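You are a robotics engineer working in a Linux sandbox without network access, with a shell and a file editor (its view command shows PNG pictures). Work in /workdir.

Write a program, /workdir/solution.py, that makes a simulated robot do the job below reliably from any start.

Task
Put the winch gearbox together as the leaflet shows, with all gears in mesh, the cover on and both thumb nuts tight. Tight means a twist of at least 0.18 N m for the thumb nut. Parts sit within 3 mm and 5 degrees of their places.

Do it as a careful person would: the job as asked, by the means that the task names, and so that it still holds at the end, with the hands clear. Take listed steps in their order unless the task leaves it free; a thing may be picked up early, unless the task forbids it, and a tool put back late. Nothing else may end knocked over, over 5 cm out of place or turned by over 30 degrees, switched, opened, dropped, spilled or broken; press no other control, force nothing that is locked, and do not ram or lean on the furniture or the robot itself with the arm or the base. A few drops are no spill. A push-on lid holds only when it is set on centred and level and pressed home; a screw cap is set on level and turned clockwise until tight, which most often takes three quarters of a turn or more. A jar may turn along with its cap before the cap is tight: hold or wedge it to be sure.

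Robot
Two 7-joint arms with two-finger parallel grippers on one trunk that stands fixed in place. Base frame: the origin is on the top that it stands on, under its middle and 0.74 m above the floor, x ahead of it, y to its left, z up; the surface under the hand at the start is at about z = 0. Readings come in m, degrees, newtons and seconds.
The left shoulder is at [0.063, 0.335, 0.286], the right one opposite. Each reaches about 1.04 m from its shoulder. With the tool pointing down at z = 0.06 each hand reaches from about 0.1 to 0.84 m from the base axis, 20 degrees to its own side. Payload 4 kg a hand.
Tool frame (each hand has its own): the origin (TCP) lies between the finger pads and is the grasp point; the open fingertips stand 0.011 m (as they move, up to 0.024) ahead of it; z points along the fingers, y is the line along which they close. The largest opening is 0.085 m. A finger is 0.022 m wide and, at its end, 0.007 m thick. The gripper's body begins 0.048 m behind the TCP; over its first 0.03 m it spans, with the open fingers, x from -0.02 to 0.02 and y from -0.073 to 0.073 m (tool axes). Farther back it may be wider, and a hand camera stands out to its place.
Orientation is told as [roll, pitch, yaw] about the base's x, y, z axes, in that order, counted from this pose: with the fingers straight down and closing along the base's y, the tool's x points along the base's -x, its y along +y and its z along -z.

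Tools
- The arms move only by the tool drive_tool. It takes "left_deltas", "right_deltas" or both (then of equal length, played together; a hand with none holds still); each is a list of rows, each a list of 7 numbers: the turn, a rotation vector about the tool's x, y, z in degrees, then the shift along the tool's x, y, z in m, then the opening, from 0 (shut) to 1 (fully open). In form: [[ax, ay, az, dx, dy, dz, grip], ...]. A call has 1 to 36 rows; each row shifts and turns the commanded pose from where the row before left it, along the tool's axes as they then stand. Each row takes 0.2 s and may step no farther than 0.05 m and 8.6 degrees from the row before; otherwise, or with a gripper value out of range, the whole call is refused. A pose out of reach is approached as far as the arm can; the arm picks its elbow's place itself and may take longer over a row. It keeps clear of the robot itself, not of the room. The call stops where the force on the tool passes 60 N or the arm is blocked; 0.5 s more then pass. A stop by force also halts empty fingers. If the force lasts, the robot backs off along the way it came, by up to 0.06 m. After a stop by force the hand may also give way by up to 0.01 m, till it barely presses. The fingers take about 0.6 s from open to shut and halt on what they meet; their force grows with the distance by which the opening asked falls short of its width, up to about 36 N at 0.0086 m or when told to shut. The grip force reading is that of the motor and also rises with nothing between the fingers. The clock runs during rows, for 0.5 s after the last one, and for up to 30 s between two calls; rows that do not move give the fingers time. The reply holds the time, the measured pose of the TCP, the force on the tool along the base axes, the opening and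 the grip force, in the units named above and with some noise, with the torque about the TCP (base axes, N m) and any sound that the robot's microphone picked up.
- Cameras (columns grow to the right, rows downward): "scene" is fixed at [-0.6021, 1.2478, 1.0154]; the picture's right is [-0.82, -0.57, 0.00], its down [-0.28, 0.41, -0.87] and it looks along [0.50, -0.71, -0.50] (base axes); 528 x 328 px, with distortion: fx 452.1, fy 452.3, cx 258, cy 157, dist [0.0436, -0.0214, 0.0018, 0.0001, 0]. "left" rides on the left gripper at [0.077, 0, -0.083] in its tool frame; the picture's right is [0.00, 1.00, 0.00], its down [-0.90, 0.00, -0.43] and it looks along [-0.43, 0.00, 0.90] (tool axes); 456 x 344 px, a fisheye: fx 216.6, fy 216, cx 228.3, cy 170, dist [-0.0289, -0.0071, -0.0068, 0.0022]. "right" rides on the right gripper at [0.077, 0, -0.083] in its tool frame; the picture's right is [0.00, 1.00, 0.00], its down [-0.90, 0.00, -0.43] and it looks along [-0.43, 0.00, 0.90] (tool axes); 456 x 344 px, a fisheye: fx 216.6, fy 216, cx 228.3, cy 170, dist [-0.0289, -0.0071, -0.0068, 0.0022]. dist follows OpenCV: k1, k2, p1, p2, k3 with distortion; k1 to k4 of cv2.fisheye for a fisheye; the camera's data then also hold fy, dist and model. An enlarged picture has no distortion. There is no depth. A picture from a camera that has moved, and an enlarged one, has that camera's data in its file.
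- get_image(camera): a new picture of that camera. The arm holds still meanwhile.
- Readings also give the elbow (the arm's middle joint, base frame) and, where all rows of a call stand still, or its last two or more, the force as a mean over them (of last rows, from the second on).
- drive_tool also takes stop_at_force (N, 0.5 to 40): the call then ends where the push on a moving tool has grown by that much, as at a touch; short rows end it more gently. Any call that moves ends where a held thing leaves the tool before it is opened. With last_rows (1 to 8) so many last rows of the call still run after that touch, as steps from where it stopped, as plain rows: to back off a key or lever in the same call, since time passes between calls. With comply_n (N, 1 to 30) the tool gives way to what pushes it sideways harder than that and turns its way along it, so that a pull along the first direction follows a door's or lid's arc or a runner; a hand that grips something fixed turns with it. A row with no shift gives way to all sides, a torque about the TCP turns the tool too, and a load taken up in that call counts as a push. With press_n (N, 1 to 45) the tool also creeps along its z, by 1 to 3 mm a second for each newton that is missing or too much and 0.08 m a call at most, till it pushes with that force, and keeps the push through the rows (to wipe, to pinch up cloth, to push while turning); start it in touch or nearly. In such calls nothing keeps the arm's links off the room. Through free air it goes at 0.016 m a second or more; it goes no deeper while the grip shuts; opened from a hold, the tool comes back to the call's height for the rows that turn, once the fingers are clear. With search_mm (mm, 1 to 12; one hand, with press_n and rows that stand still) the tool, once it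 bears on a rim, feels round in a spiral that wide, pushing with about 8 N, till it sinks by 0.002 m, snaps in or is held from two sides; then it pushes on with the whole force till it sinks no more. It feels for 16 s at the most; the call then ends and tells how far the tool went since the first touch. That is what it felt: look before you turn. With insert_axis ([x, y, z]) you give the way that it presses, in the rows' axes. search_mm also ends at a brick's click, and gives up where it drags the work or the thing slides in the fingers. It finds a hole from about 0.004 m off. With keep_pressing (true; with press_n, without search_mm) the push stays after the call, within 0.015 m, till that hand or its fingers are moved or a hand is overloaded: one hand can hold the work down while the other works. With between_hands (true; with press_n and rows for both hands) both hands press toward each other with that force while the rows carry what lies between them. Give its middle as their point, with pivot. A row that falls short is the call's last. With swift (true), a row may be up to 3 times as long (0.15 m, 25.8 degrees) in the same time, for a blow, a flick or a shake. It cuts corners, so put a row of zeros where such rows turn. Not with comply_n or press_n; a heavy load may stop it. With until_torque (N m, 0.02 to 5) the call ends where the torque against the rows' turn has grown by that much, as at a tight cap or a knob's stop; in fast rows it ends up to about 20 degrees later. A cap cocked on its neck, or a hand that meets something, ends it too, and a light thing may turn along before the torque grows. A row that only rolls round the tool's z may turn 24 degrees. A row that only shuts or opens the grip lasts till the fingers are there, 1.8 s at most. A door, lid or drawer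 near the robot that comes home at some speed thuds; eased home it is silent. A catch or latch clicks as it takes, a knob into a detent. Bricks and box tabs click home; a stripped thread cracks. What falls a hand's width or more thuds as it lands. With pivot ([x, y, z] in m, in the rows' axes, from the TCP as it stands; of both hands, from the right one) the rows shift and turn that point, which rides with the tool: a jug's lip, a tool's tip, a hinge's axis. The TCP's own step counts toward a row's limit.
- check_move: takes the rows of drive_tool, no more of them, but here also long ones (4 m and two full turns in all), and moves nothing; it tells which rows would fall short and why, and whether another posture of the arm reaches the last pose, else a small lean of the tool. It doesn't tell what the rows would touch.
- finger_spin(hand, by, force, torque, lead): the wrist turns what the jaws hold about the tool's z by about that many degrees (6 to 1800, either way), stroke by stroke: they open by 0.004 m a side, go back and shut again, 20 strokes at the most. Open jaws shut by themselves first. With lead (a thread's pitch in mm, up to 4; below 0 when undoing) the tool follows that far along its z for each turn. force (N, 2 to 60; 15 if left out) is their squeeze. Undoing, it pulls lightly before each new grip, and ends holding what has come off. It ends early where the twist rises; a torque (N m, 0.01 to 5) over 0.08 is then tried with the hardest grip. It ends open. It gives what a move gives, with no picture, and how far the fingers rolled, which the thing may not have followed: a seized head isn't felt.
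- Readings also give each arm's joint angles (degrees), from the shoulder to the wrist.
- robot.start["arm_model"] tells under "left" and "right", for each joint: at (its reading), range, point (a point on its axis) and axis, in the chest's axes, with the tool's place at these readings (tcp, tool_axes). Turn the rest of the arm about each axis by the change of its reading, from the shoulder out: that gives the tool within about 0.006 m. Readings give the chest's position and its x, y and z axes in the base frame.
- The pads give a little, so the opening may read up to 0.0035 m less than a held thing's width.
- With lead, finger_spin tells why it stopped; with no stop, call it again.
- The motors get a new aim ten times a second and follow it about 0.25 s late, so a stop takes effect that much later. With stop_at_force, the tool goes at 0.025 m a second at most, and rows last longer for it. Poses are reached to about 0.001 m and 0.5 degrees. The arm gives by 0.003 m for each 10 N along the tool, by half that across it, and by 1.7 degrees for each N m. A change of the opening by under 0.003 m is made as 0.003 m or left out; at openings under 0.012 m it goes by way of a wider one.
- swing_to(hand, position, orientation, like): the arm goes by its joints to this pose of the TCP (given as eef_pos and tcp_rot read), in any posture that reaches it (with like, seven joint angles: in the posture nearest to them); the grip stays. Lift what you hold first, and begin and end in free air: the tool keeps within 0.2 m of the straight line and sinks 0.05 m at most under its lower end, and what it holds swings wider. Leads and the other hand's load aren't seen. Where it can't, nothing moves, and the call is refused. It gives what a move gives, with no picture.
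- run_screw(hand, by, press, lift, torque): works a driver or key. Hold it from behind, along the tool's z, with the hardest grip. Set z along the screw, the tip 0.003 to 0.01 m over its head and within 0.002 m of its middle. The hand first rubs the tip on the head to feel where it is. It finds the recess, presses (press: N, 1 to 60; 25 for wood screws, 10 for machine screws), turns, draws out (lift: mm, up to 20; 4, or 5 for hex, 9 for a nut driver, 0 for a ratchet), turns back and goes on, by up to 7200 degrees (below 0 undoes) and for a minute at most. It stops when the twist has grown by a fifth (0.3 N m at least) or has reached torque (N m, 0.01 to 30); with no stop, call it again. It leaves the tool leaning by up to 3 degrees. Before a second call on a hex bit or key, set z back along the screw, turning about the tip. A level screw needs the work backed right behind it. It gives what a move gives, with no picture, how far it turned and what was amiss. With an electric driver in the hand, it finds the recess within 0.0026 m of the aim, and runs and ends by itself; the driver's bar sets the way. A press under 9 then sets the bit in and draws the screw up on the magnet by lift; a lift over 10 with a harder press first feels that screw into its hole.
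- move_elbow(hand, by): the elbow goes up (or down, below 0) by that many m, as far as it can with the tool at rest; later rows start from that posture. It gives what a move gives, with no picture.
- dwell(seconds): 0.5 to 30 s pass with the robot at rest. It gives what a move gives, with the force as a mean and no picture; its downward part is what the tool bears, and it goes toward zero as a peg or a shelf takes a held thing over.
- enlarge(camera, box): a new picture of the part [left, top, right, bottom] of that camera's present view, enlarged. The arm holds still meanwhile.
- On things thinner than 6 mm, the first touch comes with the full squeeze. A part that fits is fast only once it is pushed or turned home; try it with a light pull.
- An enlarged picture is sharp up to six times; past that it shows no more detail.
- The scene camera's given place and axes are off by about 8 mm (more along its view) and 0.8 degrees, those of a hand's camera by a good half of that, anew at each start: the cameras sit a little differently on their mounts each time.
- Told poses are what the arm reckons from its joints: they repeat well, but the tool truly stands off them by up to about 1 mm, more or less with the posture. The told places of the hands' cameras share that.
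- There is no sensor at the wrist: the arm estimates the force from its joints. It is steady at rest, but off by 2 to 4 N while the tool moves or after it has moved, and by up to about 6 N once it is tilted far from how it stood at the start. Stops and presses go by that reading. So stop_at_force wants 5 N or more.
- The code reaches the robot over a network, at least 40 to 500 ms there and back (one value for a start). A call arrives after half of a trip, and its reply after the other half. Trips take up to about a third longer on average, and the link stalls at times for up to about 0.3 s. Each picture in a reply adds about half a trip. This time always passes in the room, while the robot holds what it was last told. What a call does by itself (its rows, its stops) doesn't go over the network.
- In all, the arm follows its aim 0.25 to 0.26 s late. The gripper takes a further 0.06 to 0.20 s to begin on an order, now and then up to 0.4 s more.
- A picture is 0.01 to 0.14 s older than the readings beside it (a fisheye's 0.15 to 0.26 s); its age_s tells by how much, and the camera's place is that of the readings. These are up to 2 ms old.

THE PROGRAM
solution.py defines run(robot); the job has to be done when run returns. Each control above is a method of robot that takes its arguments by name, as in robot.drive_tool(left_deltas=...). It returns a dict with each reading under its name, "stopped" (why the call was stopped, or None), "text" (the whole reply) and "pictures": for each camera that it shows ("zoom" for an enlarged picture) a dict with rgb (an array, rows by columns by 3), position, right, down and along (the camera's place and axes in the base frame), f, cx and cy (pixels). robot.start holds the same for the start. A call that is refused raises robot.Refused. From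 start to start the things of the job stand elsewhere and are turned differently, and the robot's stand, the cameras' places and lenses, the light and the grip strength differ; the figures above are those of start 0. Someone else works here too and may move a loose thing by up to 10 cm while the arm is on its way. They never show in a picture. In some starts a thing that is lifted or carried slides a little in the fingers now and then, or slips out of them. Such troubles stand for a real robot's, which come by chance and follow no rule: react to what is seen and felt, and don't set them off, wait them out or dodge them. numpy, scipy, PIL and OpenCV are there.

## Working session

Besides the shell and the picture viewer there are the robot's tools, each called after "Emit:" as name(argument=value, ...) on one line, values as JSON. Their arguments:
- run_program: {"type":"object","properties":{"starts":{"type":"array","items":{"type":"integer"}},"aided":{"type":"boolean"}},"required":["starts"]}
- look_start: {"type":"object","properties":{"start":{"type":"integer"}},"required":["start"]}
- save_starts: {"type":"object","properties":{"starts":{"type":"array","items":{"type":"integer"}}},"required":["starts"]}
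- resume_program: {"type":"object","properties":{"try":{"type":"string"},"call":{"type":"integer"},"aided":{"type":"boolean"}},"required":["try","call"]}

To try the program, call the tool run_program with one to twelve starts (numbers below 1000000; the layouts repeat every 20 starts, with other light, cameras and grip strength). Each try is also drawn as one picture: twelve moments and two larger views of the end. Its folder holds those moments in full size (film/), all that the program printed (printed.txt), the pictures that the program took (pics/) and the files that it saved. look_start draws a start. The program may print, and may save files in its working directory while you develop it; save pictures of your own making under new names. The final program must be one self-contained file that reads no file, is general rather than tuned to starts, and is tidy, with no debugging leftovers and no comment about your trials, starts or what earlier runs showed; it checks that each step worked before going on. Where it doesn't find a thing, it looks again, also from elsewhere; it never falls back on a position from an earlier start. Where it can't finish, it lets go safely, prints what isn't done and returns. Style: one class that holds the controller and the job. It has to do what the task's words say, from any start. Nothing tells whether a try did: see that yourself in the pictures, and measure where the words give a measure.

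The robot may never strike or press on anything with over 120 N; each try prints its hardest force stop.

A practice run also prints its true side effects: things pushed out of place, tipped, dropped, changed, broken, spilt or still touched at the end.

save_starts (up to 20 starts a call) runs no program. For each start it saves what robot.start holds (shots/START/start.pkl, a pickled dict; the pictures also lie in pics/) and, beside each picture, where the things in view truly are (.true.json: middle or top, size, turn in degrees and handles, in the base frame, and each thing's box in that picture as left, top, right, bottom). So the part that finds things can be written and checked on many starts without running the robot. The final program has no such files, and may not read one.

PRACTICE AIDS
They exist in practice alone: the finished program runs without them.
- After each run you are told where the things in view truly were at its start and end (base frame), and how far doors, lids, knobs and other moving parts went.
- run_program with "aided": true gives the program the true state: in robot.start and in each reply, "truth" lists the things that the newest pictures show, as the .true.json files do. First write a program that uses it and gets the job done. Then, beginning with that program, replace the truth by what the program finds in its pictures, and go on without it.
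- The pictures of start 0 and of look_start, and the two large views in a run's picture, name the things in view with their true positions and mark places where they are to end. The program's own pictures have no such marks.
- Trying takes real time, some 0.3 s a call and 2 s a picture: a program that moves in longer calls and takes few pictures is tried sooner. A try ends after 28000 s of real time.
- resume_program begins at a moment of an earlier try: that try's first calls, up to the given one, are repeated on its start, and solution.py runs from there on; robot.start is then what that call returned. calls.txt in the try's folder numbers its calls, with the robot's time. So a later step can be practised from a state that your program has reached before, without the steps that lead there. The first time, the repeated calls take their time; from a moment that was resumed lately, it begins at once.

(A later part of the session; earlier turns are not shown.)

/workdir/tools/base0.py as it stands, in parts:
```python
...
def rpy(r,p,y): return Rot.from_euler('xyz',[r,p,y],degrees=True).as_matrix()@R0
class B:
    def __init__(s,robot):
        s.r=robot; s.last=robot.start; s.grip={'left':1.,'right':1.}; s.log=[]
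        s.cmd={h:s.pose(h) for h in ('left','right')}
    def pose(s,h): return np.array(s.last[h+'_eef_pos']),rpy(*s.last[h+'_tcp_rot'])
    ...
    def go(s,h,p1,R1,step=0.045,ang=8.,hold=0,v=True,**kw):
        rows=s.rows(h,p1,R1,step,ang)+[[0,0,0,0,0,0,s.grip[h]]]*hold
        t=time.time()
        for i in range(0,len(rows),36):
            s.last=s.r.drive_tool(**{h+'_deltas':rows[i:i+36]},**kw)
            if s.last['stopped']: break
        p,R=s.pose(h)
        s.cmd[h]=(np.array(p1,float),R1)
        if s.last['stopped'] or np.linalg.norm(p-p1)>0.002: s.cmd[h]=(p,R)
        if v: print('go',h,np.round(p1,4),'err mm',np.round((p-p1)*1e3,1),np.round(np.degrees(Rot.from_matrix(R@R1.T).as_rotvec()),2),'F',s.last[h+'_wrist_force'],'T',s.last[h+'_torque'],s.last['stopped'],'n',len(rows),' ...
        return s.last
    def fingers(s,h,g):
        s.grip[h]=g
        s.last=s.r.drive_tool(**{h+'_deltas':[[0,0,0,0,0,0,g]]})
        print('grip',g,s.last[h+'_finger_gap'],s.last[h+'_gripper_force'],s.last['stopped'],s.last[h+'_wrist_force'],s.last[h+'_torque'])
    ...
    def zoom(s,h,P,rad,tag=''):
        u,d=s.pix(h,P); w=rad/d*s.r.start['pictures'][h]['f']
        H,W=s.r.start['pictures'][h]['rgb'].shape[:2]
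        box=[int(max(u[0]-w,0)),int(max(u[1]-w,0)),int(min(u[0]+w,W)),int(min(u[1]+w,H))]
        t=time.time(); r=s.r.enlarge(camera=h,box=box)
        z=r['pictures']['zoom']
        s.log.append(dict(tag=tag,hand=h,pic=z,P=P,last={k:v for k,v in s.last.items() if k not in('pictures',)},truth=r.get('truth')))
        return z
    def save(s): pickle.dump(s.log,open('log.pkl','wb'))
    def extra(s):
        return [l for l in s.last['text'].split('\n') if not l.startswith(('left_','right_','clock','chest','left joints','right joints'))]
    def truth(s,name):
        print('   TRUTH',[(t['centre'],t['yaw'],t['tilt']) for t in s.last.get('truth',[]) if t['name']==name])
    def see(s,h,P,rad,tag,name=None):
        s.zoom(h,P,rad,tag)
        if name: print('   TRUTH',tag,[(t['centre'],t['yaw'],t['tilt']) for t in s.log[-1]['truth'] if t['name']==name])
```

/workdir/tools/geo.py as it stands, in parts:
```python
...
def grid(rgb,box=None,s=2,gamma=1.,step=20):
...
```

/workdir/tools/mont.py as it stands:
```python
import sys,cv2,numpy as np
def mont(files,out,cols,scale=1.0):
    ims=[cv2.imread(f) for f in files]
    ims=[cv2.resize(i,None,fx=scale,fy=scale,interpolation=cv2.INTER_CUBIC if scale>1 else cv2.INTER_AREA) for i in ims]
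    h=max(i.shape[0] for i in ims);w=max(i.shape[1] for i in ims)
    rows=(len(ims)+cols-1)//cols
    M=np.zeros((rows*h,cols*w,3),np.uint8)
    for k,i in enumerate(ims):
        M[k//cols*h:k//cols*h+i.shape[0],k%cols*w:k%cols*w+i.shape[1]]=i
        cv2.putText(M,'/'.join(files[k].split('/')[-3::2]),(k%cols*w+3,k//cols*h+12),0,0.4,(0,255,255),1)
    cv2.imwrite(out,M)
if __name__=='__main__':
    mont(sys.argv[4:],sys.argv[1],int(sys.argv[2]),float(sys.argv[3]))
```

View /workdir/tmp/a.png

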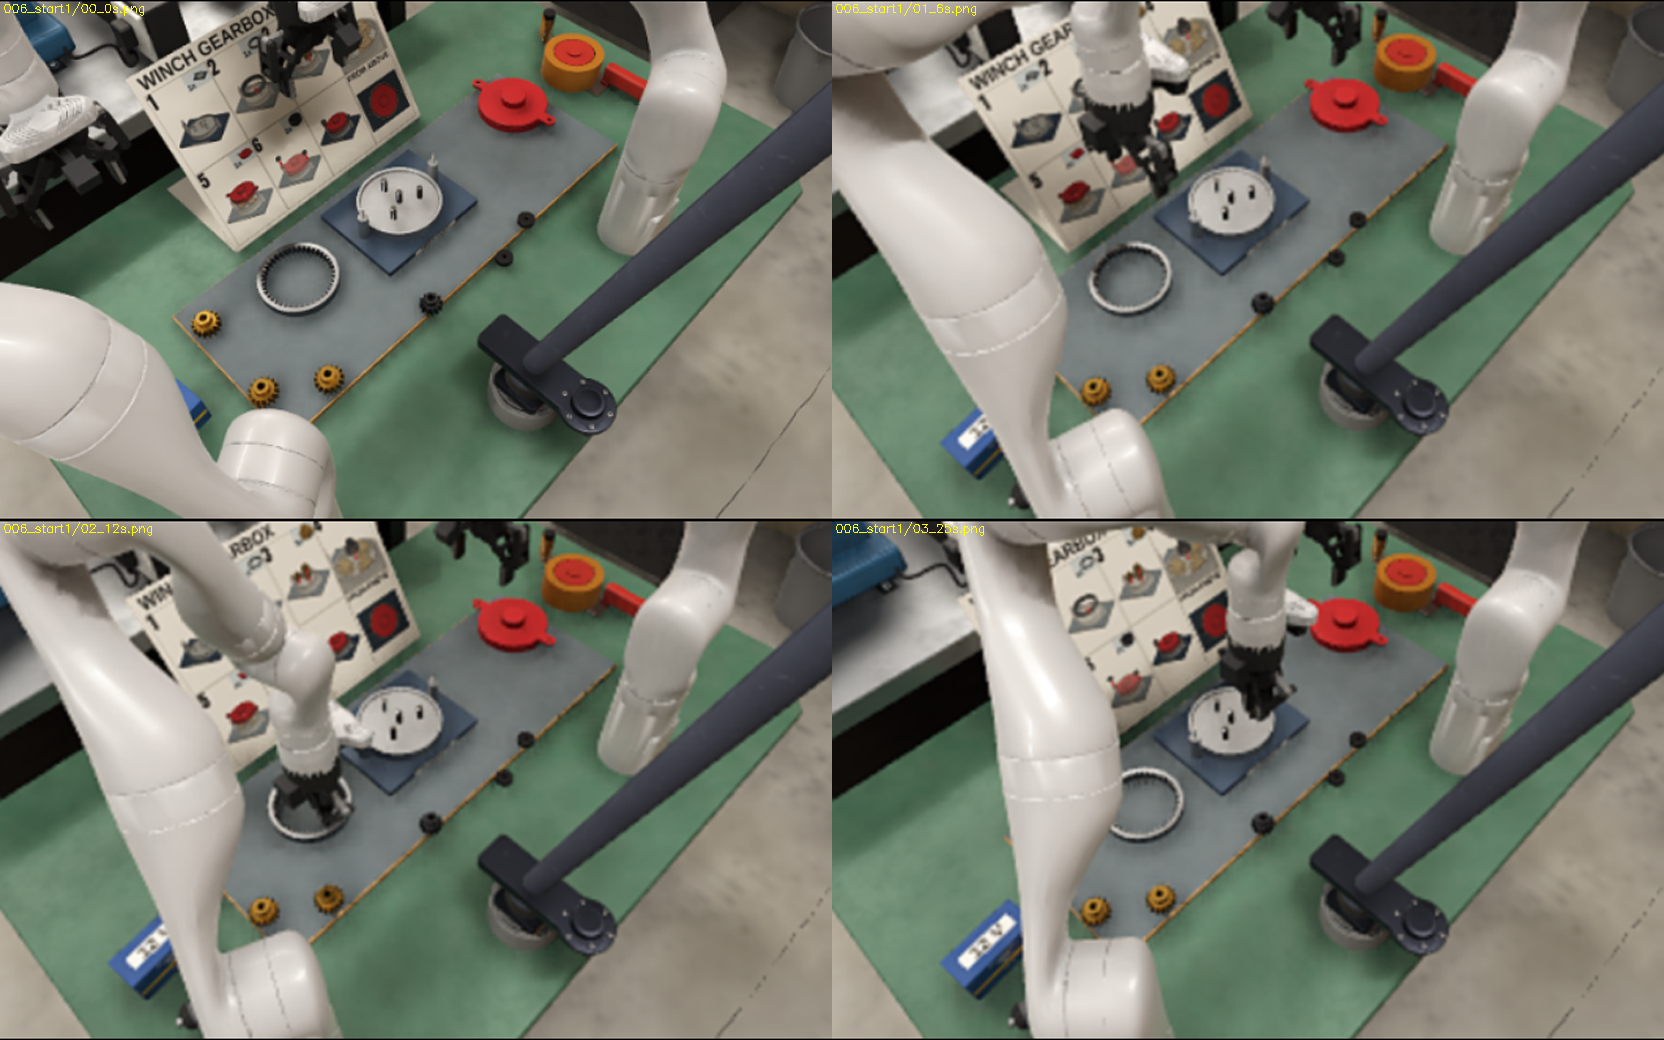

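```bash
cd /workdir; cat tools/base0.py > solution.py; cat >> solution.py <<'E'
def run(robot):
    b=B(robot)
    try: job(b,robot)
    finally: b.save()
def job(b,robot):
    V=lambda *a: np.array(a,float)
    C=V(0.342,-0.1,0); RL=rpy(0,0,90); RR=rpy(0,0,-90); h='left'
    b.grip[h]=0.35
    b.truth('ring gear')
    for k in range(5):
        p,R=b.pose(h)
        b.go(h,p+[0,0,0.0] ,R) if k==0 else None
        if k==0: b.go(h,[0.3015,0.1,0.09-0.0*k],RL); b.truth('ring gear')
        else: b.go(h,[0.3015,0.1,0.09-0.009*k],RL); b.truth('ring gear')
    b.see(h,[0.32,0.1,0.028],0.05,'x','ring gear')
E
```

```text
(no output)
```

Emit:
resume_program(try="runs/006_start1", call=6, aided=true)

```text
start 1: the program crashed; ended at 15 s after 6 calls; force stops 0; side effects: none; picture: runs/007_start1/film.png
truly, at the start (base frame, m): ring gear middle [0.357, 0.1, 0.02], turned -76.0 degrees; sun gear middle [0.183, -0.007, 0.026], turned 172.0 degrees; planet gear middle [0.393, 0.243, 0.026], turned -179.0 degrees; planet gear middle [0.251, 0.25, 0.026], turned -31.0 degrees; planet gear middle [0.201, 0.176, 0.026], turned 95.0 degrees; gear cover middle [0.365, -0.41, 0.029], turned -175.0 degrees; thumb nut middle [0.163, -0.15, 0.008], turned -63.0 degrees; thumb nut middle [0.181, -0.223, 0.02], turned 168.0 degrees; winch leaflet middle [0.572, -0.077, 0.133], turned -89.0 degrees; winch gear case middle [0.342, -0.1, 0.051], turned -90.0 degrees; winch board middle [0.312, -0.1, 0.006], turned -90.0 degrees; ignition coil box middle [0.302, 0.375, 0.028], turned -84.0 degrees; disc sander plug middle [0.8, 0.042, 0.2], turned 180.0 degrees; brake cylinder middle [0.202, 0.37, 0.023], turned -102.0 degrees; disc sander cord middle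 [0.847, 0.074, 0.148]
truly, at the end (base frame, m): ring gear middle [0.264, 0.07, 0.02], turned -78.0 degrees; sun gear middle [0.183, -0.007, 0.026], turned 172.0 degrees; planet gear middle [0.393, 0.243, 0.026], turned -179.0 degrees; planet gear middle [0.251, 0.25, 0.026], turned -31.0 degrees; planet gear middle [0.201, 0.176, 0.026], turned 95.0 degrees; gear cover middle [0.365, -0.41, 0.029], turned -175.0 degrees; thumb nut middle [0.163, -0.15, 0.008], turned -63.0 degrees; thumb nut middle [0.181, -0.223, 0.02], turned 169.0 degrees; winch gear case middle [0.342, -0.1, 0.051], turned -90.0 degrees; winch board middle [0.312, -0.1, 0.006], turned -90.0 degrees; ignition coil box middle [0.302, 0.375, 0.028], turned -84.0 degrees; brake cylinder middle [0.202, 0.37, 0.023], turned -102.0 degrees; winch leaflet middle [0.572, -0.077, 0.133], turned -89.0 degrees; red tape gun middle [0.315, -0.575, 0.029], turned 0.0 degrees
   TRUTH [([0.357, 0.1, 0.02], -76.0, 0)]
go left [0.3007 0.1002 0.1001] err mm [ 0.3 -0.1  0.2] [0. 0. 0.] F [-0.9, -0.4, -1.5] T [0.02, -0.01, -0.03] None n 1 t 10.0 0.0296 [ 19  27 -32 124  25  36  21] []
go left [0.3015 0.1    0.09  ] err mm [ 0.7 -1.   0.3] [ 0.1 -0.1 -0.2] F [-1.4, 0.8, -1.1] T [-0.12, -0.08, -0.01] None n 1 t 10.9 0.0296 [ 20  28 -31 124  26  34  20] []
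   TRUTH [([0.351, 0.098, 0.02], -76.0, 0)]
go left [0.3015 0.1    0.081 ] err mm [ 0.4 -0.2  0.1] [ 0.1 -0.  -0.1] F [-0.7, 0.2, -0.9] T [-0.12, -0.04, 0.06] None n 1 t 11.9 0.0296 [ 21  29 -30 124  27  33  19] []
   TRUTH [([0.264, 0.07, 0.02], -78.0, 0)]
go left [0.3015 0.1    0.072 ] err mm [ 0.9 -0.5  0.3] [ 0.1 -0.  -0.1] F [-1.1, 1.6, -1.2] T [-0.16, -0.03, 0.06] None n 1 t 12.9 0.0296 [ 22  30 -29 125  28  31  18] []
   TRUTH [([0.264, 0.07, 0.02], -78.0, 0)]
go left [0.3015 0.1    0.063 ] err mm [ 0.5 -0.2  0. ] [ 0.1 -0.1 -0.1] F [-2.1, 1.6, -0.7] T [-0.37, -0.33, 0.02] None n 1 t 13.9 0.0296 [ 23  32 -27 126  30  29  17] []
   TRUTH [([0.264, 0.07, 0.02], -78.0, 0)]
go left [0.3015 0.1    0.054 ] err mm [ 0.8 -0.2 -0.1] [ 0.1 -0.  -0.1] F [-1.7, -0.5, -0.9] T [-0.09, -0.34, 0.04] None n 1 t 14.9 0.0296 [ 24  33 -26 126  31  27  16] []
   TRUTH [([0.264, 0.07, 0.02], -78.0, 0)]
Traceback (most recent call last):
  File "solution.py", line 58, in run
    try: job(b,robot)
         ~~~^^^^^^^^^
  File "solution.py", line 70, in job
    b.see(h,[0.32,0.1,0.028],0.05,'x','ring gear')
    ~~~~~^^^^^^^^^^^^^^^^^^^^^^^^^^^^^^^^^^^^^^^^^
  File "solution.py", line 54, in see
    s.zoom(h,P,rad,tag)
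    ~~~~~~^^^^^^^^^^^^^
  File "solution.py", line 41, in zoom
    u,d=s.pix(h,P); w=rad/d*s.r.start['pictures'][h]['f']
        ~~~~~^^^^^
  File "solution.py", line 37, in pix
    q=A.T@(np.array(P)-c); th=np.arctan2(np.hypot(q[0],q[1]),q[2]); m=s.r.start['pictures'][h]
                                                                      ~~~~~~~~~~~~~~~~~~~~~^^^
KeyError: 'left'
```

```bash
cd /workdir; python3 - <<'E'
s=open('tools/base0.py').read()
s=s.replace("m=s.r.start['pictures'][h]","m=s.lens[h]").replace("w=rad/d*s.r.start['pictures'][h]['f']","w=rad/d*s.lens[h]['f']").replace("H,W=s.r.start['pictures'][h]['rgb'].shape[:2]","H,W=344,456")
s=s.replace("        s.cmd={h:s.pose(h)","        s.lens=robot.start['pictures']\n        if 'left' not in s.lens:\n            s.lens={h:robot.get_image(camera=h)['pictures'][h] for h in ('left','right')}\n        if 'left_eef_pos' not in s.last: s.last=robot.dwell(seconds=0.5)\n        s.cmd={h:s.pose(h)")
s=s.replace("if not l.startswith(('left_','right_',","if not l.startswith(('stops so far','left_','right_',").replace("'F',s.last[h+'_wrist_force'],'T',s.last[h+'_torque'],s.last['stopped'],'n',len(rows),","'F',s.last[h+'_wrist_force'],")
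s=s.replace("        if v: print(","        if v and (kw or s.extra() or np.linalg.norm(p-p1)>0.002): print(")
s+='''    def where(s,name,near):
        T=[t for t in s.r.get_image(camera='scene')['truth'] if t['name']==name]
        t=min(T,key=lambda t:np.linalg.norm(np.array(t['centre'][:2])-near[:2])); return np.array(t['centre']),t['yaw']
V=lambda *a: np.array(a,float)
def run(robot):
    b=B(robot)
    try: job(b,robot)
    finally: b.save()
'''
open('tools/base0.py','w').write(s)
E
cat tools/base0.py > solution.py; cat >> solution.py <<'E'
def job(b,robot):
    C=V(0.342,-0.1,0); RL=rpy(0,0,90); RR=rpy(0,0,-90); h='left'
    P=V(0.264,0.07,0)+[-0.0555,0,0]
    b.grip[h]=0.35
    b.go(h,P+[0,0,0.075],RL,hold=2); b.see(h,P+[0.0555,0,0.028],0.075,'ring')
    b.go(h,P+[0,0,0.0435],RL,step=0.005,stop_at_force=10)
    b.fingers(h,0)
    b.go(h,P+[0,0,0.11],RL,step=0.02,hold=3); b.see(h,P+[0.0555,0,0.095],0.06,'ringheld','ring gear')
    T=C+[-0.0555,0,0]
    b.go(h,T+[0,0,0.13],RL,step=0.03,hold=2)
    b.go(h,T+[0,0,0.085],RL,step=0.03,hold=2); b.see(h,C+[0,0,0.06],0.06,'ringover','ring gear')
    b.go(h,T+[0,0,0.068],RL,step=0.003,stop_at_force=10); b.see(h,C+[0,0,0.06],0.06,'ringin','ring gear')
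    b.fingers(h,0.22)
    b.go(h,T+[0,0,0.13],RL,step=0.02,hold=2); b.see(h,C+[0,0,0.06],0.08,'ringdone','ring gear')
    for h,P,a,nm in (('left',V(0.393,0.243,0),0,'planet gear'),('right',V(0.251,0.25,0),240,'planet gear'),('right',V(0.201,0.176,0),120,'planet gear'),('right',V(0.183,-0.007,0),None,'sun gear')):
        R=RL if h=='left' else RR
        if a==240:
            b.go('left',[0.45,0.42,0.30],rpy(0,0,120))
        b.grip[h]=0.45
        b.go(h,b.cmd[h][0]*[1,1,0]+[0,0,0.16],R)
        b.go(h,P+[0,0,0.16],R)
        b.go(h,P+[0,0,0.07],R,hold=2); b.see(h,P+[0,0,0.03],0.03,nm,nm)
        b.go(h,P+[0,0,0.0535],R,step=0.005,stop_at_force=10)
        b.fingers(h,0)
        b.go(h,P+[0,0,0.14],R,step=0.02,hold=3); b.see(h,P+[0,0,0.115],0.03,'held')
        T=C+(0.03375*V(np.cos(np.radians(a)),np.sin(np.radians(a)),0) if a is not None else 0)
        b.go(h,T+[0,0,0.14],R,step=0.03)
        b.go(h,T+[0,0,0.115],R,step=0.03,hold=2); b.see(h,C+[0,0,0.06],0.08,'case')
        b.go(h,T+[0,0,0.08],R,step=0.003,stop_at_force=10); b.see(h,T+[0,0,0.06],0.04,'in',nm)
        b.fingers(h,0.32)
        b.go(h,T+[0,0,0.13],R,step=0.02,hold=2); b.see(h,C+[0,0,0.06],0.07,'done',nm)
E
```

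```text
(no output)
```

Emit:
resume_program(try="runs/007_start1", call=9, aided=true)

```text
start 1: the program ran to its end; ended at 123 s after 81 calls; force stops 0; side effects: none; picture: runs/008_start1/film.png
truly, at the start (base frame, m): ring gear middle [0.357, 0.1, 0.02], turned -76.0 degrees; sun gear middle [0.183, -0.007, 0.026], turned 172.0 degrees; planet gear middle [0.393, 0.243, 0.026], turned -179.0 degrees; planet gear middle [0.251, 0.25, 0.026], turned -31.0 degrees; planet gear middle [0.201, 0.176, 0.026], turned 95.0 degrees; gear cover middle [0.365, -0.41, 0.029], turned -175.0 degrees; thumb nut middle [0.163, -0.15, 0.008], turned -63.0 degrees; thumb nut middle [0.181, -0.223, 0.02], turned 168.0 degrees; winch leaflet middle [0.572, -0.077, 0.133], turned -89.0 degrees; winch gear case middle [0.342, -0.1, 0.051], turned -90.0 degrees; winch board middle [0.312, -0.1, 0.006], turned -90.0 degrees; ignition coil box middle [0.302, 0.375, 0.028], turned -84.0 degrees; disc sander plug middle [0.8, 0.042, 0.2], turned 180.0 degrees; brake cylinder middle [0.202, 0.37, 0.023], turned -102.0 degrees; disc sander cord middle [0.847, 0.074, 0.148]
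truly, at the end (base frame, m): ring gear middle [0.314, -0.088, 0.051], turned -81.0 degrees; sun gear middle [0.34, -0.102, 0.072], turned 176.0 degrees; planet gear middle [0.378, -0.146, 0.061], turned -81.0 degrees; planet gear middle [0.311, -0.079, 0.057], turned 124.0 degrees; planet gear middle [0.327, -0.054, 0.067], turned 66.0 degrees; gear cover middle [0.365, -0.41, 0.029], turned -175.0 degrees; thumb nut middle [0.163, -0.15, 0.008], turned -63.0 degrees; thumb nut middle [0.181, -0.223, 0.02], turned 168.0 degrees; winch gear case middle [0.362, -0.095, 0.051], turned -101.0 degrees; winch board middle [0.312, -0.1, 0.006], turned -90.0 degrees; winch leaflet middle [0.572, -0.077, 0.133], turned -89.0 degrees; ignition coil box middle [0.302, 0.375, 0.028], turned -84.0 degrees; brake cylinder middle [0.202, 0.37, 0.023], turned -102.0 degrees
.1292  0.08  ] err mm [ 1.  -0.1 34.3] [-0.2 -0.6 -0.1] F [-0.3, -1.4, 7.0] t 78.2 0.022 [ 29  21 -10 123   7  36  45] ["stopped in row 6 (right hand): the force on the tool changed by as much as was asked; the commanded pose now lies on the row's line, as far along as the tool got"]
   TRUTH in [([0.378, -0.146, 0.061], -81.0, 90), ([0.327, -0.131, 0.087], -36.0, 4), ([0.201, 0.176, 0.026], 95.0, 0)]
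grip 0.32 0.0276 1.2 None [-3.6, -0.2, 3.5] [0.13, -0.28, -0.03]
go right [ 0.3251 -0.1292  0.13  ] err mm [-0.9  0.  -3.8] [-0.1  0.7  0.1] F [0.1, -0.8, -1.4] t 81.8 0.0272 [ 28  20 -12 122   6  39  47] []
   TRUTH done [([0.378, -0.146, 0.061], -81.0, 90), ([0.314, -0.073, 0.057], 120.0, 134), ([0.201, 0.176, 0.026], 95.0, 0)]
   TRUTH planet gear [([0.314, -0.073, 0.057], 120.0, 134), ([0.201, 0.176, 0.026], 95.0, 0)]
go right [0.201  0.176  0.0535] err mm [0.2 0.2 1.7] [ 0.4  0.  -0. ] F [1.4, 0.7, 1.0] t 89.5 0.0384 [ 67  46 -12  89  12  46   6] []
grip 0 0.022 34.9 None [0.8, 0.6, 1.9] [-0.02, 0.14, 0.0]
go right [ 0.3251 -0.0708  0.08  ] err mm [ 0.3  0.2 29.4] [ 0.2 -0.2 -0. ] F [2.0, 0.0, -1.3] t 99.6 0.022 [ 33  26 -14 117  10  38  36] ["stopped in row 5 (right hand): the force on the tool changed by as much as was asked; the commanded pose now lies on the row's line, as far along as the tool got"]
   TRUTH in [([0.378, -0.146, 0.061], -81.0, 90), ([0.312, -0.085, 0.054], 112.0, 175), ([0.326, -0.072, 0.08], 97.0, 7)]
grip 0.32 0.0272 0.0 None [1.5, 0.1, -1.2] [-0.09, 0.06, -0.06]
   TRUTH done [([0.378, -0.146, 0.061], -81.0, 90), ([0.311, -0.086, 0.054], 112.0, 180), ([0.325, -0.075, 0.081], 97.0, 0)]
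   TRUTH sun gear [([0.183, -0.007, 0.026], 172.0, 0)]
go right [ 0.183  -0.007   0.0535] err mm [0.1 0.  0.7] [-0.2  0.2  0.1] F [0.4, -0.7, 0.0] t 110.4 0.0384 [ 58  32 -15 124  17  26   4] []
grip 0 0.0188 34.6 None [0.2, -0.7, -0.2] [0.03, 0.09, 0.03]
go right [ 0.342 -0.1    0.115] err mm [1.  0.9 6.8] [ 0.3  0.  -0. ] F [-0.2, -1.2, 15.1] t 118.1 0.0184 [ 25  24 -18 117  11  40  40] []
go right [ 0.342 -0.1    0.08 ] err mm [ 0.3  0.2 41.1] [ 0.3 -0.1 -0.1] F [-0.3, -0.1, 0.7] t 119.8 0.0184 [ 26  24 -16 117  10  40  41] ["stopped in row 3 (right hand): the force on the tool changed by as much as was asked; the commanded pose now lies on the row's line, as far along as the tool got"]
   TRUTH in [([0.343, -0.099, 0.094], 165.0, 4)]
grip 0.32 0.028 0.0 None [0.1, 0.0, 0.0] [0.04, -0.02, -0.01]
   TRUTH done [([0.34, -0.102, 0.072], 176.0, 35)]
```

```bash
cd /workdir; cut -c1-230 runs/008_start1/printed.txt | head -16; F=(runs/008_start1/pics/*zoom.png); python3 tools/mont.py tmp/a.png 5 0.8 ${F[@]:1:5} ${F[@]:8:2}  ${F[@]:19:6}
```

```text
go left [0.2085 0.07   0.0435] err mm [0.3 0.1 0.3] [-0.2  0.2  0.4] F [-2.2, 0.4, -0.7] t 17.1 0.0296 [ 43  31 -22 133  32  20  -3] []
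grip 0 0.012 35.0 None [-2.9, 4.2, -1.9] [-0.33, -0.47, 0.12]
   TRUTH ringheld [([0.264, 0.066, 0.084], -82.0, 2)]
go left [ 0.2865 -0.1     0.13  ] err mm [ 1.3 -0.2  0.9] [0.  0.  0.3] F [-3.4, 0.1, -1.6] t 23.1 0.0 [ 43  38 -30  92  23  55   9] ['stopped in row 8 (left hand): the held thing left the tool; the commanded pose is now the measu
   TRUTH ringover [([0.312, -0.087, 0.051], -84.0, 27)]
go left [ 0.2865 -0.1     0.068 ] err mm [-0.2 -0.6  0.3] [ 0.   0.1 -0.3] F [-0.6, 0.0, -1.2] t 27.0 0.0 [ 45  44 -28  96  26  47   6] []
   TRUTH ringin [([0.312, -0.087, 0.051], -84.0, 27)]
grip 0.22 0.0188 0.1 None [-0.8, -0.7, -1.7] [0.02, -0.11, 0.04]
   TRUTH ringdone [([0.312, -0.087, 0.051], -84.0, 27)]
   TRUTH planet gear [([0.393, 0.243, 0.026], -179.0, 0), ([0.251, 0.25, 0.026], -31.0, 0), ([0.201, 0.176, 0.026], 95.0, 0)]
go left [0.393  0.243  0.0535] err mm [0.4 0.5 0.2] [-0.1  0.2 -0.2] F [-1.4, 1.4, -0.2] t 40.1 0.038 [ -2  33 -23 124  26  28  50] []
grip 0 0.022 35.4 None [-2.6, 1.0, -0.5] [-0.26, -0.09, -0.05]
go left [ 0.3758 -0.1     0.115 ] err mm [ 1.6 -0.3  8.9] [-0.4  0.  -0.2] F [-1.2, 2.5, 13.4] t 48.8 0.022 [ 38  44 -27  83  21  59  20] []
go left [ 0.3758 -0.1     0.08  ] err mm [ 2.1 -0.7 44.2] [-0.4 -0.1 -0.1] F [-2.8, 1.0, -2.2] t 50.7 0.022 [ 37  44 -28  83  22  59  20] ["stopped in row 4 (left hand): the force on the tool changed by as much as was asked; the c
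   TRUTH in [([0.378, -0.101, 0.097], -179.0, 1), ([0.251, 0.25, 0.026], -31.0, 0), ([0.201, 0.176, 0.026], 95.0, 0)]
grip 0.32 0.0272 0.0 None [-2.9, 0.4, 1.8] [-0.42, -0.56, -0.05]
```

View /workdir/tmp/a.png

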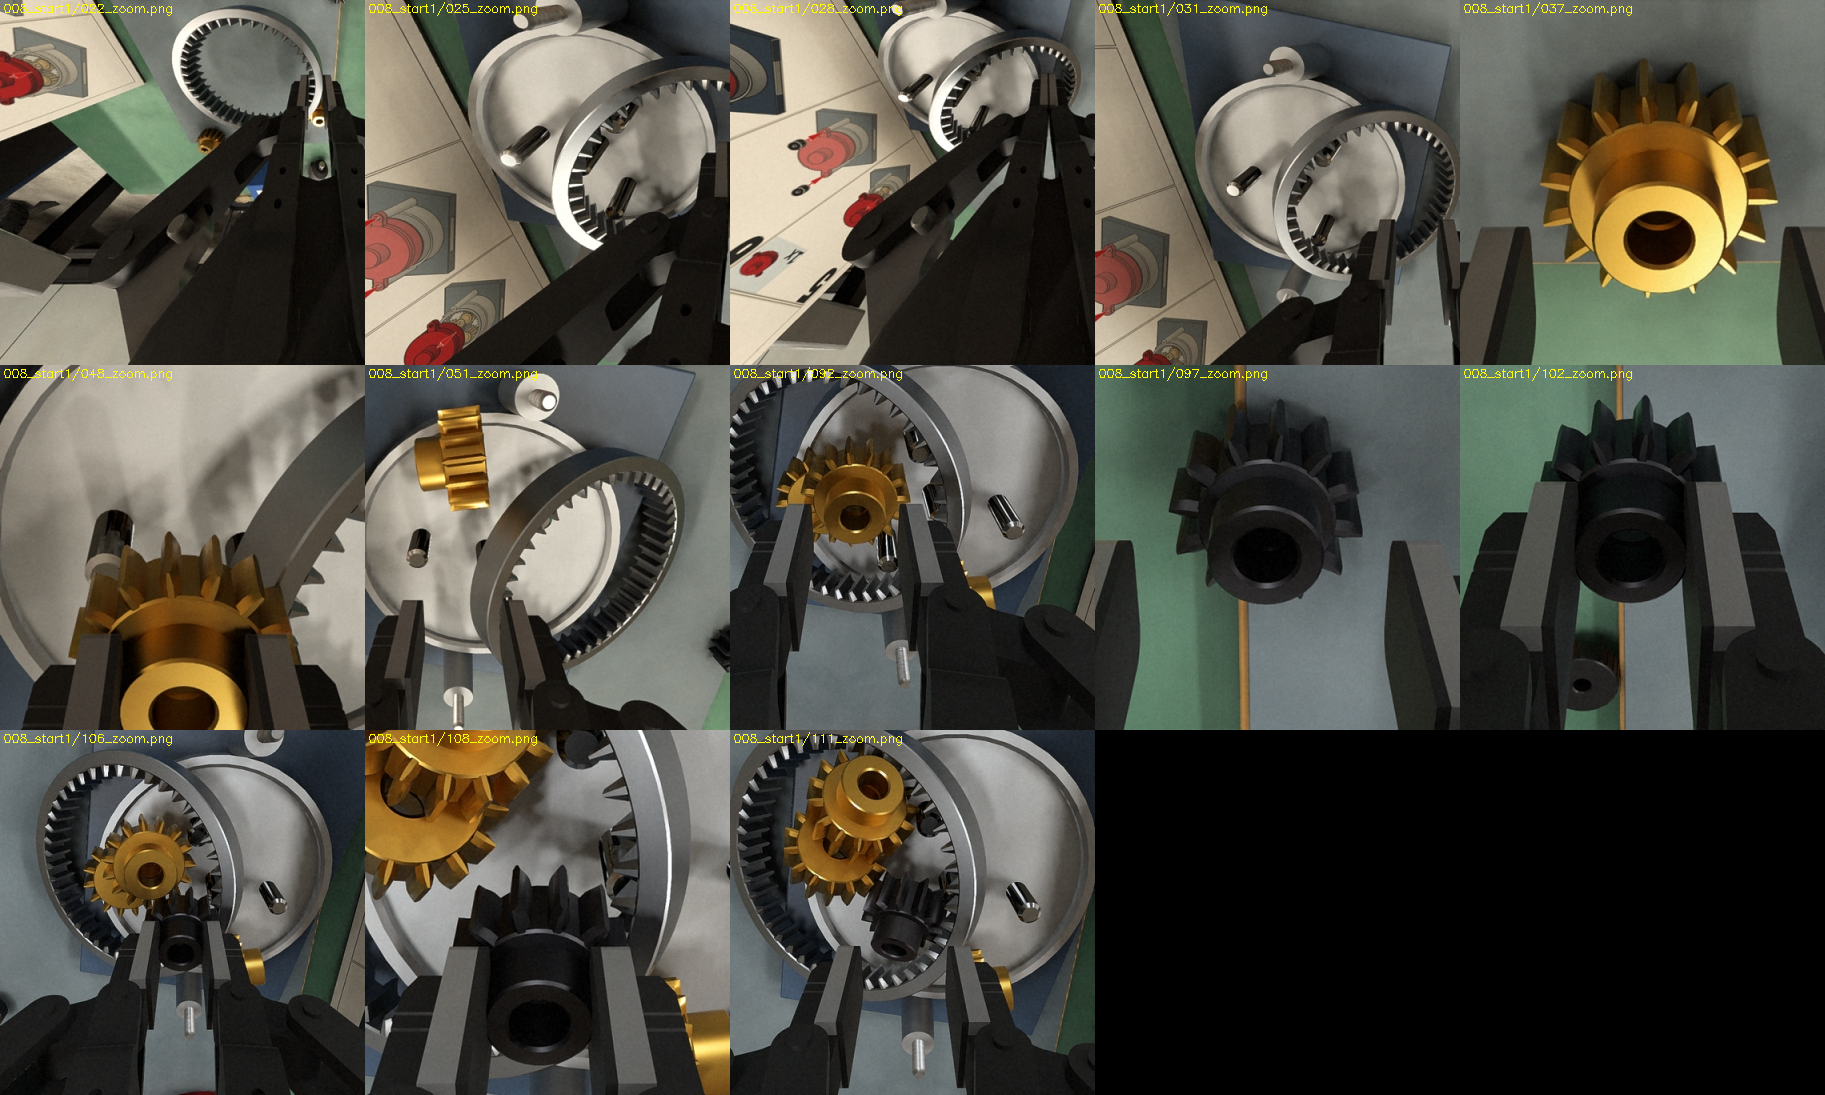

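```bash
cd /workdir; python3 - <<'E'
s=open('solution.py').read()
s=s.replace("b.go(h,P+[0,0,0.11],RL,step=0.02,hold=3); b.see(h,P+[0.0555,0,0.095],0.06,'ringheld','ring gear')","b.go(h,P+[0,0,0.14],RL,step=0.02,hold=3); b.see(h,P+[0.0555,0,0.125],0.045,'ringheld','ring gear')")
s=s.replace("b.go(h,T+[0,0,0.13],RL,step=0.03,hold=2)\n    b.go(h,T+[0,0,0.085]","b.go(h,T+[0,0,0.14],RL,step=0.03,hold=2)\n    if b.last['stopped']: return\n    b.go(h,T+[0,0,0.09]")
s=s.replace("C+[0,0,0.06],0.06,","C+[0,0,0.06],0.05,")
s=s.replace("        b.go(h,T+[0,0,0.14],R,step=0.03)\n","        b.go(h,T+[0,0,0.14],R,step=0.03)\n        if b.last['stopped']: return\n")
s=s.replace("""def job(b,robot):""","""def job(b,robot):
    b.extra=lambda: [x[:60] for x in B.extra(b)]""")
open('solution.py','w').write(s)
E
```

```text
(no output)
```

Emit:
resume_program(try="runs/007_start1", call=9, aided=true)

```text
start 1: the program ran to its end; ended at 131 s after 81 calls; force stops 0; side effects: none; picture: runs/009_start1/film.png
truly, at the start (base frame, m): ring gear middle [0.357, 0.1, 0.02], turned -76.0 degrees; sun gear middle [0.183, -0.007, 0.026], turned 172.0 degrees; planet gear middle [0.393, 0.243, 0.026], turned -179.0 degrees; planet gear middle [0.251, 0.25, 0.026], turned -31.0 degrees; planet gear middle [0.201, 0.176, 0.026], turned 95.0 degrees; gear cover middle [0.365, -0.41, 0.029], turned -175.0 degrees; thumb nut middle [0.163, -0.15, 0.008], turned -63.0 degrees; thumb nut middle [0.181, -0.223, 0.02], turned 168.0 degrees; winch leaflet middle [0.572, -0.077, 0.133], turned -89.0 degrees; winch gear case middle [0.342, -0.1, 0.051], turned -90.0 degrees; winch board middle [0.312, -0.1, 0.006], turned -90.0 degrees; ignition coil box middle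 [0.302, 0.375, 0.028], turned -84.0 degrees; disc sander plug middle [0.8, 0.042, 0.2], turned 180.0 degrees; brake cylinder middle [0.202, 0.37, 0.023], turned -102.0 degrees; disc sander cord middle [0.847, 0.074, 0.148]
truly, at the end (base frame, m): ring gear middle [0.342, -0.1, 0.048], turned -81.0 degrees; sun gear middle [0.342, -0.1, 0.054], turned 167.0 degrees; planet gear middle [0.376, -0.1, 0.054], turned -179.0 degrees; planet gear middle [0.325, -0.13, 0.054], turned -36.0 degrees; planet gear middle [0.325, -0.07, 0.054], turned 107.0 degrees; gear cover middle [0.365, -0.41, 0.029], turned -175.0 degrees; thumb nut middle [0.163, -0.15, 0.008], turned -63.0 degrees; thumb nut middle [0.181, -0.223, 0.02], turned 168.0 degrees; winch gear case middle [0.342, -0.1, 0.051], turned -90.0 degrees; winch board middle [0.312, -0.1, 0.006], turned -90.0 degrees; winch leaflet middle [0.572, -0.077, 0.133], turned -89.0 degrees; ignition coil box middle [0.302, 0.375, 0.028], turned -84.0 degrees
  TRUTH in [([0.376, -0.1, 0.054], -179.0, 0), ([0.251, 0.25, 0.026], -31.0, 0), ([0.201, 0.176, 0.026], 95.0, 0)]
grip 0.32 0.0272 0.0 None [-2.0, 0.7, 0.7] [-0.22, -0.1, -0.09]
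   TRUTH done [([0.376, -0.1, 0.054], -179.0, 0), ([0.251, 0.25, 0.026], -31.0, 0), ([0.201, 0.176, 0.026], 95.0, 0)]
go left [0.45 0.42 0.3 ] err mm [0.7 0.4 3.3] [ 0.4   0.11 -0.  ] F [-2.2, 0.5, -3.2] t 60.0 0.0272 [-26  14 -17  91   5  75  68] []
   TRUTH planet gear [([0.251, 0.25, 0.026], -31.0, 0), ([0.201, 0.176, 0.026], 95.0, 0)]
go right [0.251  0.25   0.0535] err mm [ 0.3  0.4 -0.3] [-0.   0.1  0.1] F [1.1, 0.4, -0.6] t 70.1 0.0384 [67 55 -9 67  9 59 13] []
grip 0 0.022 35.4 None [1.4, 0.8, -0.2] [-0.21, -0.09, -0.02]
go right [ 0.3251 -0.1292  0.08  ] err mm [ 0.2 -0.1  1.5] [0.1 0.  0.1] F [-1.3, -0.5, 1.1] t 82.5 0.022 [ 30  26  -9 125   8  29  45] []
   TRUTH in [([0.376, -0.1, 0.054], -179.0, 0), ([0.325, -0.13, 0.054], -32.0, 0), ([0.201, 0.176, 0.026], 95.0, 0)]
grip 0.32 0.0272 0.1 None [0.2, 0.4, -0.9] [-0.14, -0.09, 0.19]
   TRUTH done [([0.376, -0.1, 0.054], -179.0, 0), ([0.325, -0.13, 0.054], -32.0, 0), ([0.201, 0.176, 0.026], 95.0, 0)]
   TRUTH planet gear [([0.325, -0.13, 0.054], -32.0, 0), ([0.201, 0.176, 0.026], 95.0, 0)]
go right [0.201  0.176  0.0535] err mm [0.3 0.5 0.5] [-0.   0.1  0.1] F [1.1, 0.3, 0.7] t 93.7 0.0384 [ 67  46 -12  88  12  47   7] []
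grip 0 0.022 34.3 None [0.0, 0.8, 1.4] [-0.32, -0.01, 0.05]
go right [ 0.3251 -0.0708  0.08  ] err mm [-0.   0.1 17.7] [0.  0.  0.2] F [-0.3, 0.1, -0.9] t 104.9 0.022 [ 35  27 -12 117  10  36  36] ['stopped in row 9 (right hand): the force on the tool changed']
   TRUTH in [([0.376, -0.1, 0.054], -179.0, 0), ([0.325, -0.13, 0.054], -32.0, 0), ([0.325, -0.071, 0.07], 96.0, 2)]
grip 0.32 0.0272 0.2 None [-0.3, 0.6, 0.4] [-0.19, -0.23, -0.11]
   TRUTH done [([0.376, -0.1, 0.054], -179.0, 0), ([0.325, -0.13, 0.054], -32.0, 0), ([0.326, -0.071, 0.068], 97.0, 5)]
   TRUTH sun gear [([0.183, -0.007, 0.026], 172.0, 0)]
go right [ 0.183  -0.007   0.0535] err mm [0.3 0.6 0.2] [-0.1  0.1 -0.4] F [1.3, -1.1, -0.6] t 115.2 0.0384 [ 59  32 -13 124  16  26   5] []
grip 0 0.0188 34.8 None [1.1, -0.6, -0.4] [0.06, 0.18, -0.18]
go right [ 0.342 -0.1    0.08 ] err mm [-0.2  0.   1.2] [ 0.   0.  -0.4] F [-0.8, -0.9, 3.3] t 126.4 0.0184 [ 30  29 -12 120  11  32  39] []
   TRUTH in [([0.342, -0.1, 0.054], 167.0, 0)]
grip 0.32 0.0276 0.0 None [-0.2, 0.3, 1.0] [0.0, 0.31, -0.02]
   TRUTH done [([0.342, -0.1, 0.054], 167.0, 0)]
```

```bash
cd /workdir; cut -c1-230 runs/009_start1/printed.txt | head -16; F=(runs/009_start1/pics/*zoom.png); python3 tools/mont.py tmp/a.png 4 0.9 ${F[@]:2:4} ${F[@]:22:4}
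```

```text
go left [0.2085 0.07   0.0435] err mm [ 0.1  0.1 -0.3] [-0.2  0.2 -0.1] F [-3.4, 0.3, -0.4] t 17.1 0.0296 [ 44  31 -21 133  32  20  -3] []
grip 0 0.012 35.0 None [-4.6, 3.7, -0.8] [-0.36, -0.53, 0.05]
   TRUTH ringheld [([0.264, 0.066, 0.115], -82.0, 2)]
   TRUTH ringover [([0.343, -0.104, 0.066], -82.0, 2)]
go left [ 0.2865 -0.1     0.068 ] err mm [-0.1  0.5  5.4] [-0.1 -0.3  0.3] F [-4.5, 2.6, -3.3] t 28.4 0.012 [ 45  43 -28  96  26  47   5] ['stopped in row 8 (left hand): the force on the tool changed ']
   TRUTH ringin [([0.343, -0.103, 0.051], -81.0, 3)]
grip 0.22 0.0188 0.1 None [-2.1, 2.0, -1.4] [-0.3, -0.22, -0.17]
   TRUTH ringdone [([0.343, -0.103, 0.051], -81.0, 3)]
go left [0.393 0.243 0.16 ] err mm [ 1.9 -0.1 -1.4] [-0.4  0.5 -0. ] F [-1.6, 0.3, -1.6] t 36.7 0.0388 [-12  21 -34 116  15  47  60] []
   TRUTH planet gear [([0.393, 0.243, 0.026], -179.0, 0), ([0.251, 0.25, 0.026], -31.0, 0), ([0.201, 0.176, 0.026], 95.0, 0)]
go left [0.393  0.243  0.0535] err mm [ 0.   0.1 -0.6] [0.1 0.2 0. ] F [-3.6, 0.0, -1.1] t 40.4 0.0388 [ -3  33 -23 124  28  28  48] []
grip 0 0.022 34.9 None [-2.4, 0.6, -1.7] [-0.32, -0.21, 0.03]
go left [ 0.3758 -0.1     0.14  ] err mm [-0.1 -0.9 -2.2] [-0.  -0.2  0. ] F [-1.4, 2.4, -5.6] t 47.7 0.022 [ 37  43 -29  82  22  61  19] []
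go left [ 0.3758 -0.1     0.08  ] err mm [0.2 0.5 1.2] [0.3 0.1 0. ] F [-2.1, 1.0, -0.4] t 52.6 0.022 [ 38  47 -27  85  24  54  18] []
   TRUTH in [([0.376, -0.1, 0.054], -179.0, 0), ([0.251, 0.25, 0.026], -31.0, 0), ([0.201, 0.176, 0.026], 95.0, 0)]
grip 0.32 0.0272 0.0 None [-2.0, 0.7, 0.7] [-0.22, -0.1, -0.09]
```

View /workdir/tmp/a.png

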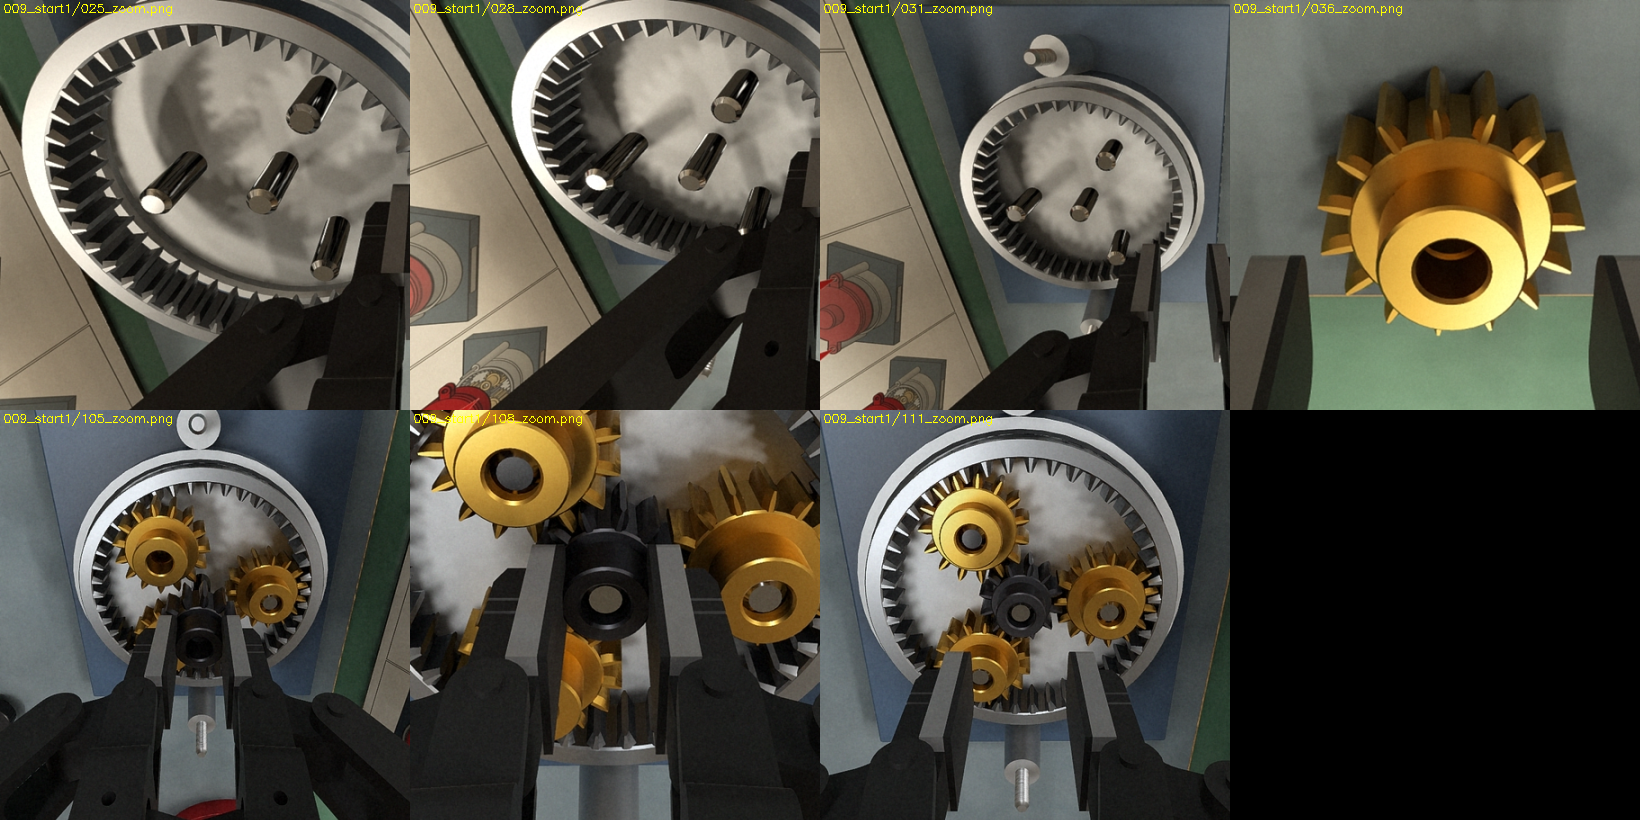

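```bash
cd /workdir; tail -2 runs/009_start1/calls.txt; python3 - <<'E'
import sys; sys.path.insert(0,'tools')
from geo import *
L=pickle.load(open('runs/003_start1/log.pkl','rb'))
cv2.imwrite('tmp/a.png',np.hstack([grid(L[14]['pic']['rgb'],(100,40,340,400),s=3),grid(L[15]['pic']['rgb'],(110,30,340,390),s=3)]))
E
```

```text
89 130.2 s drive_tool
90 130.5 s enlarge
```

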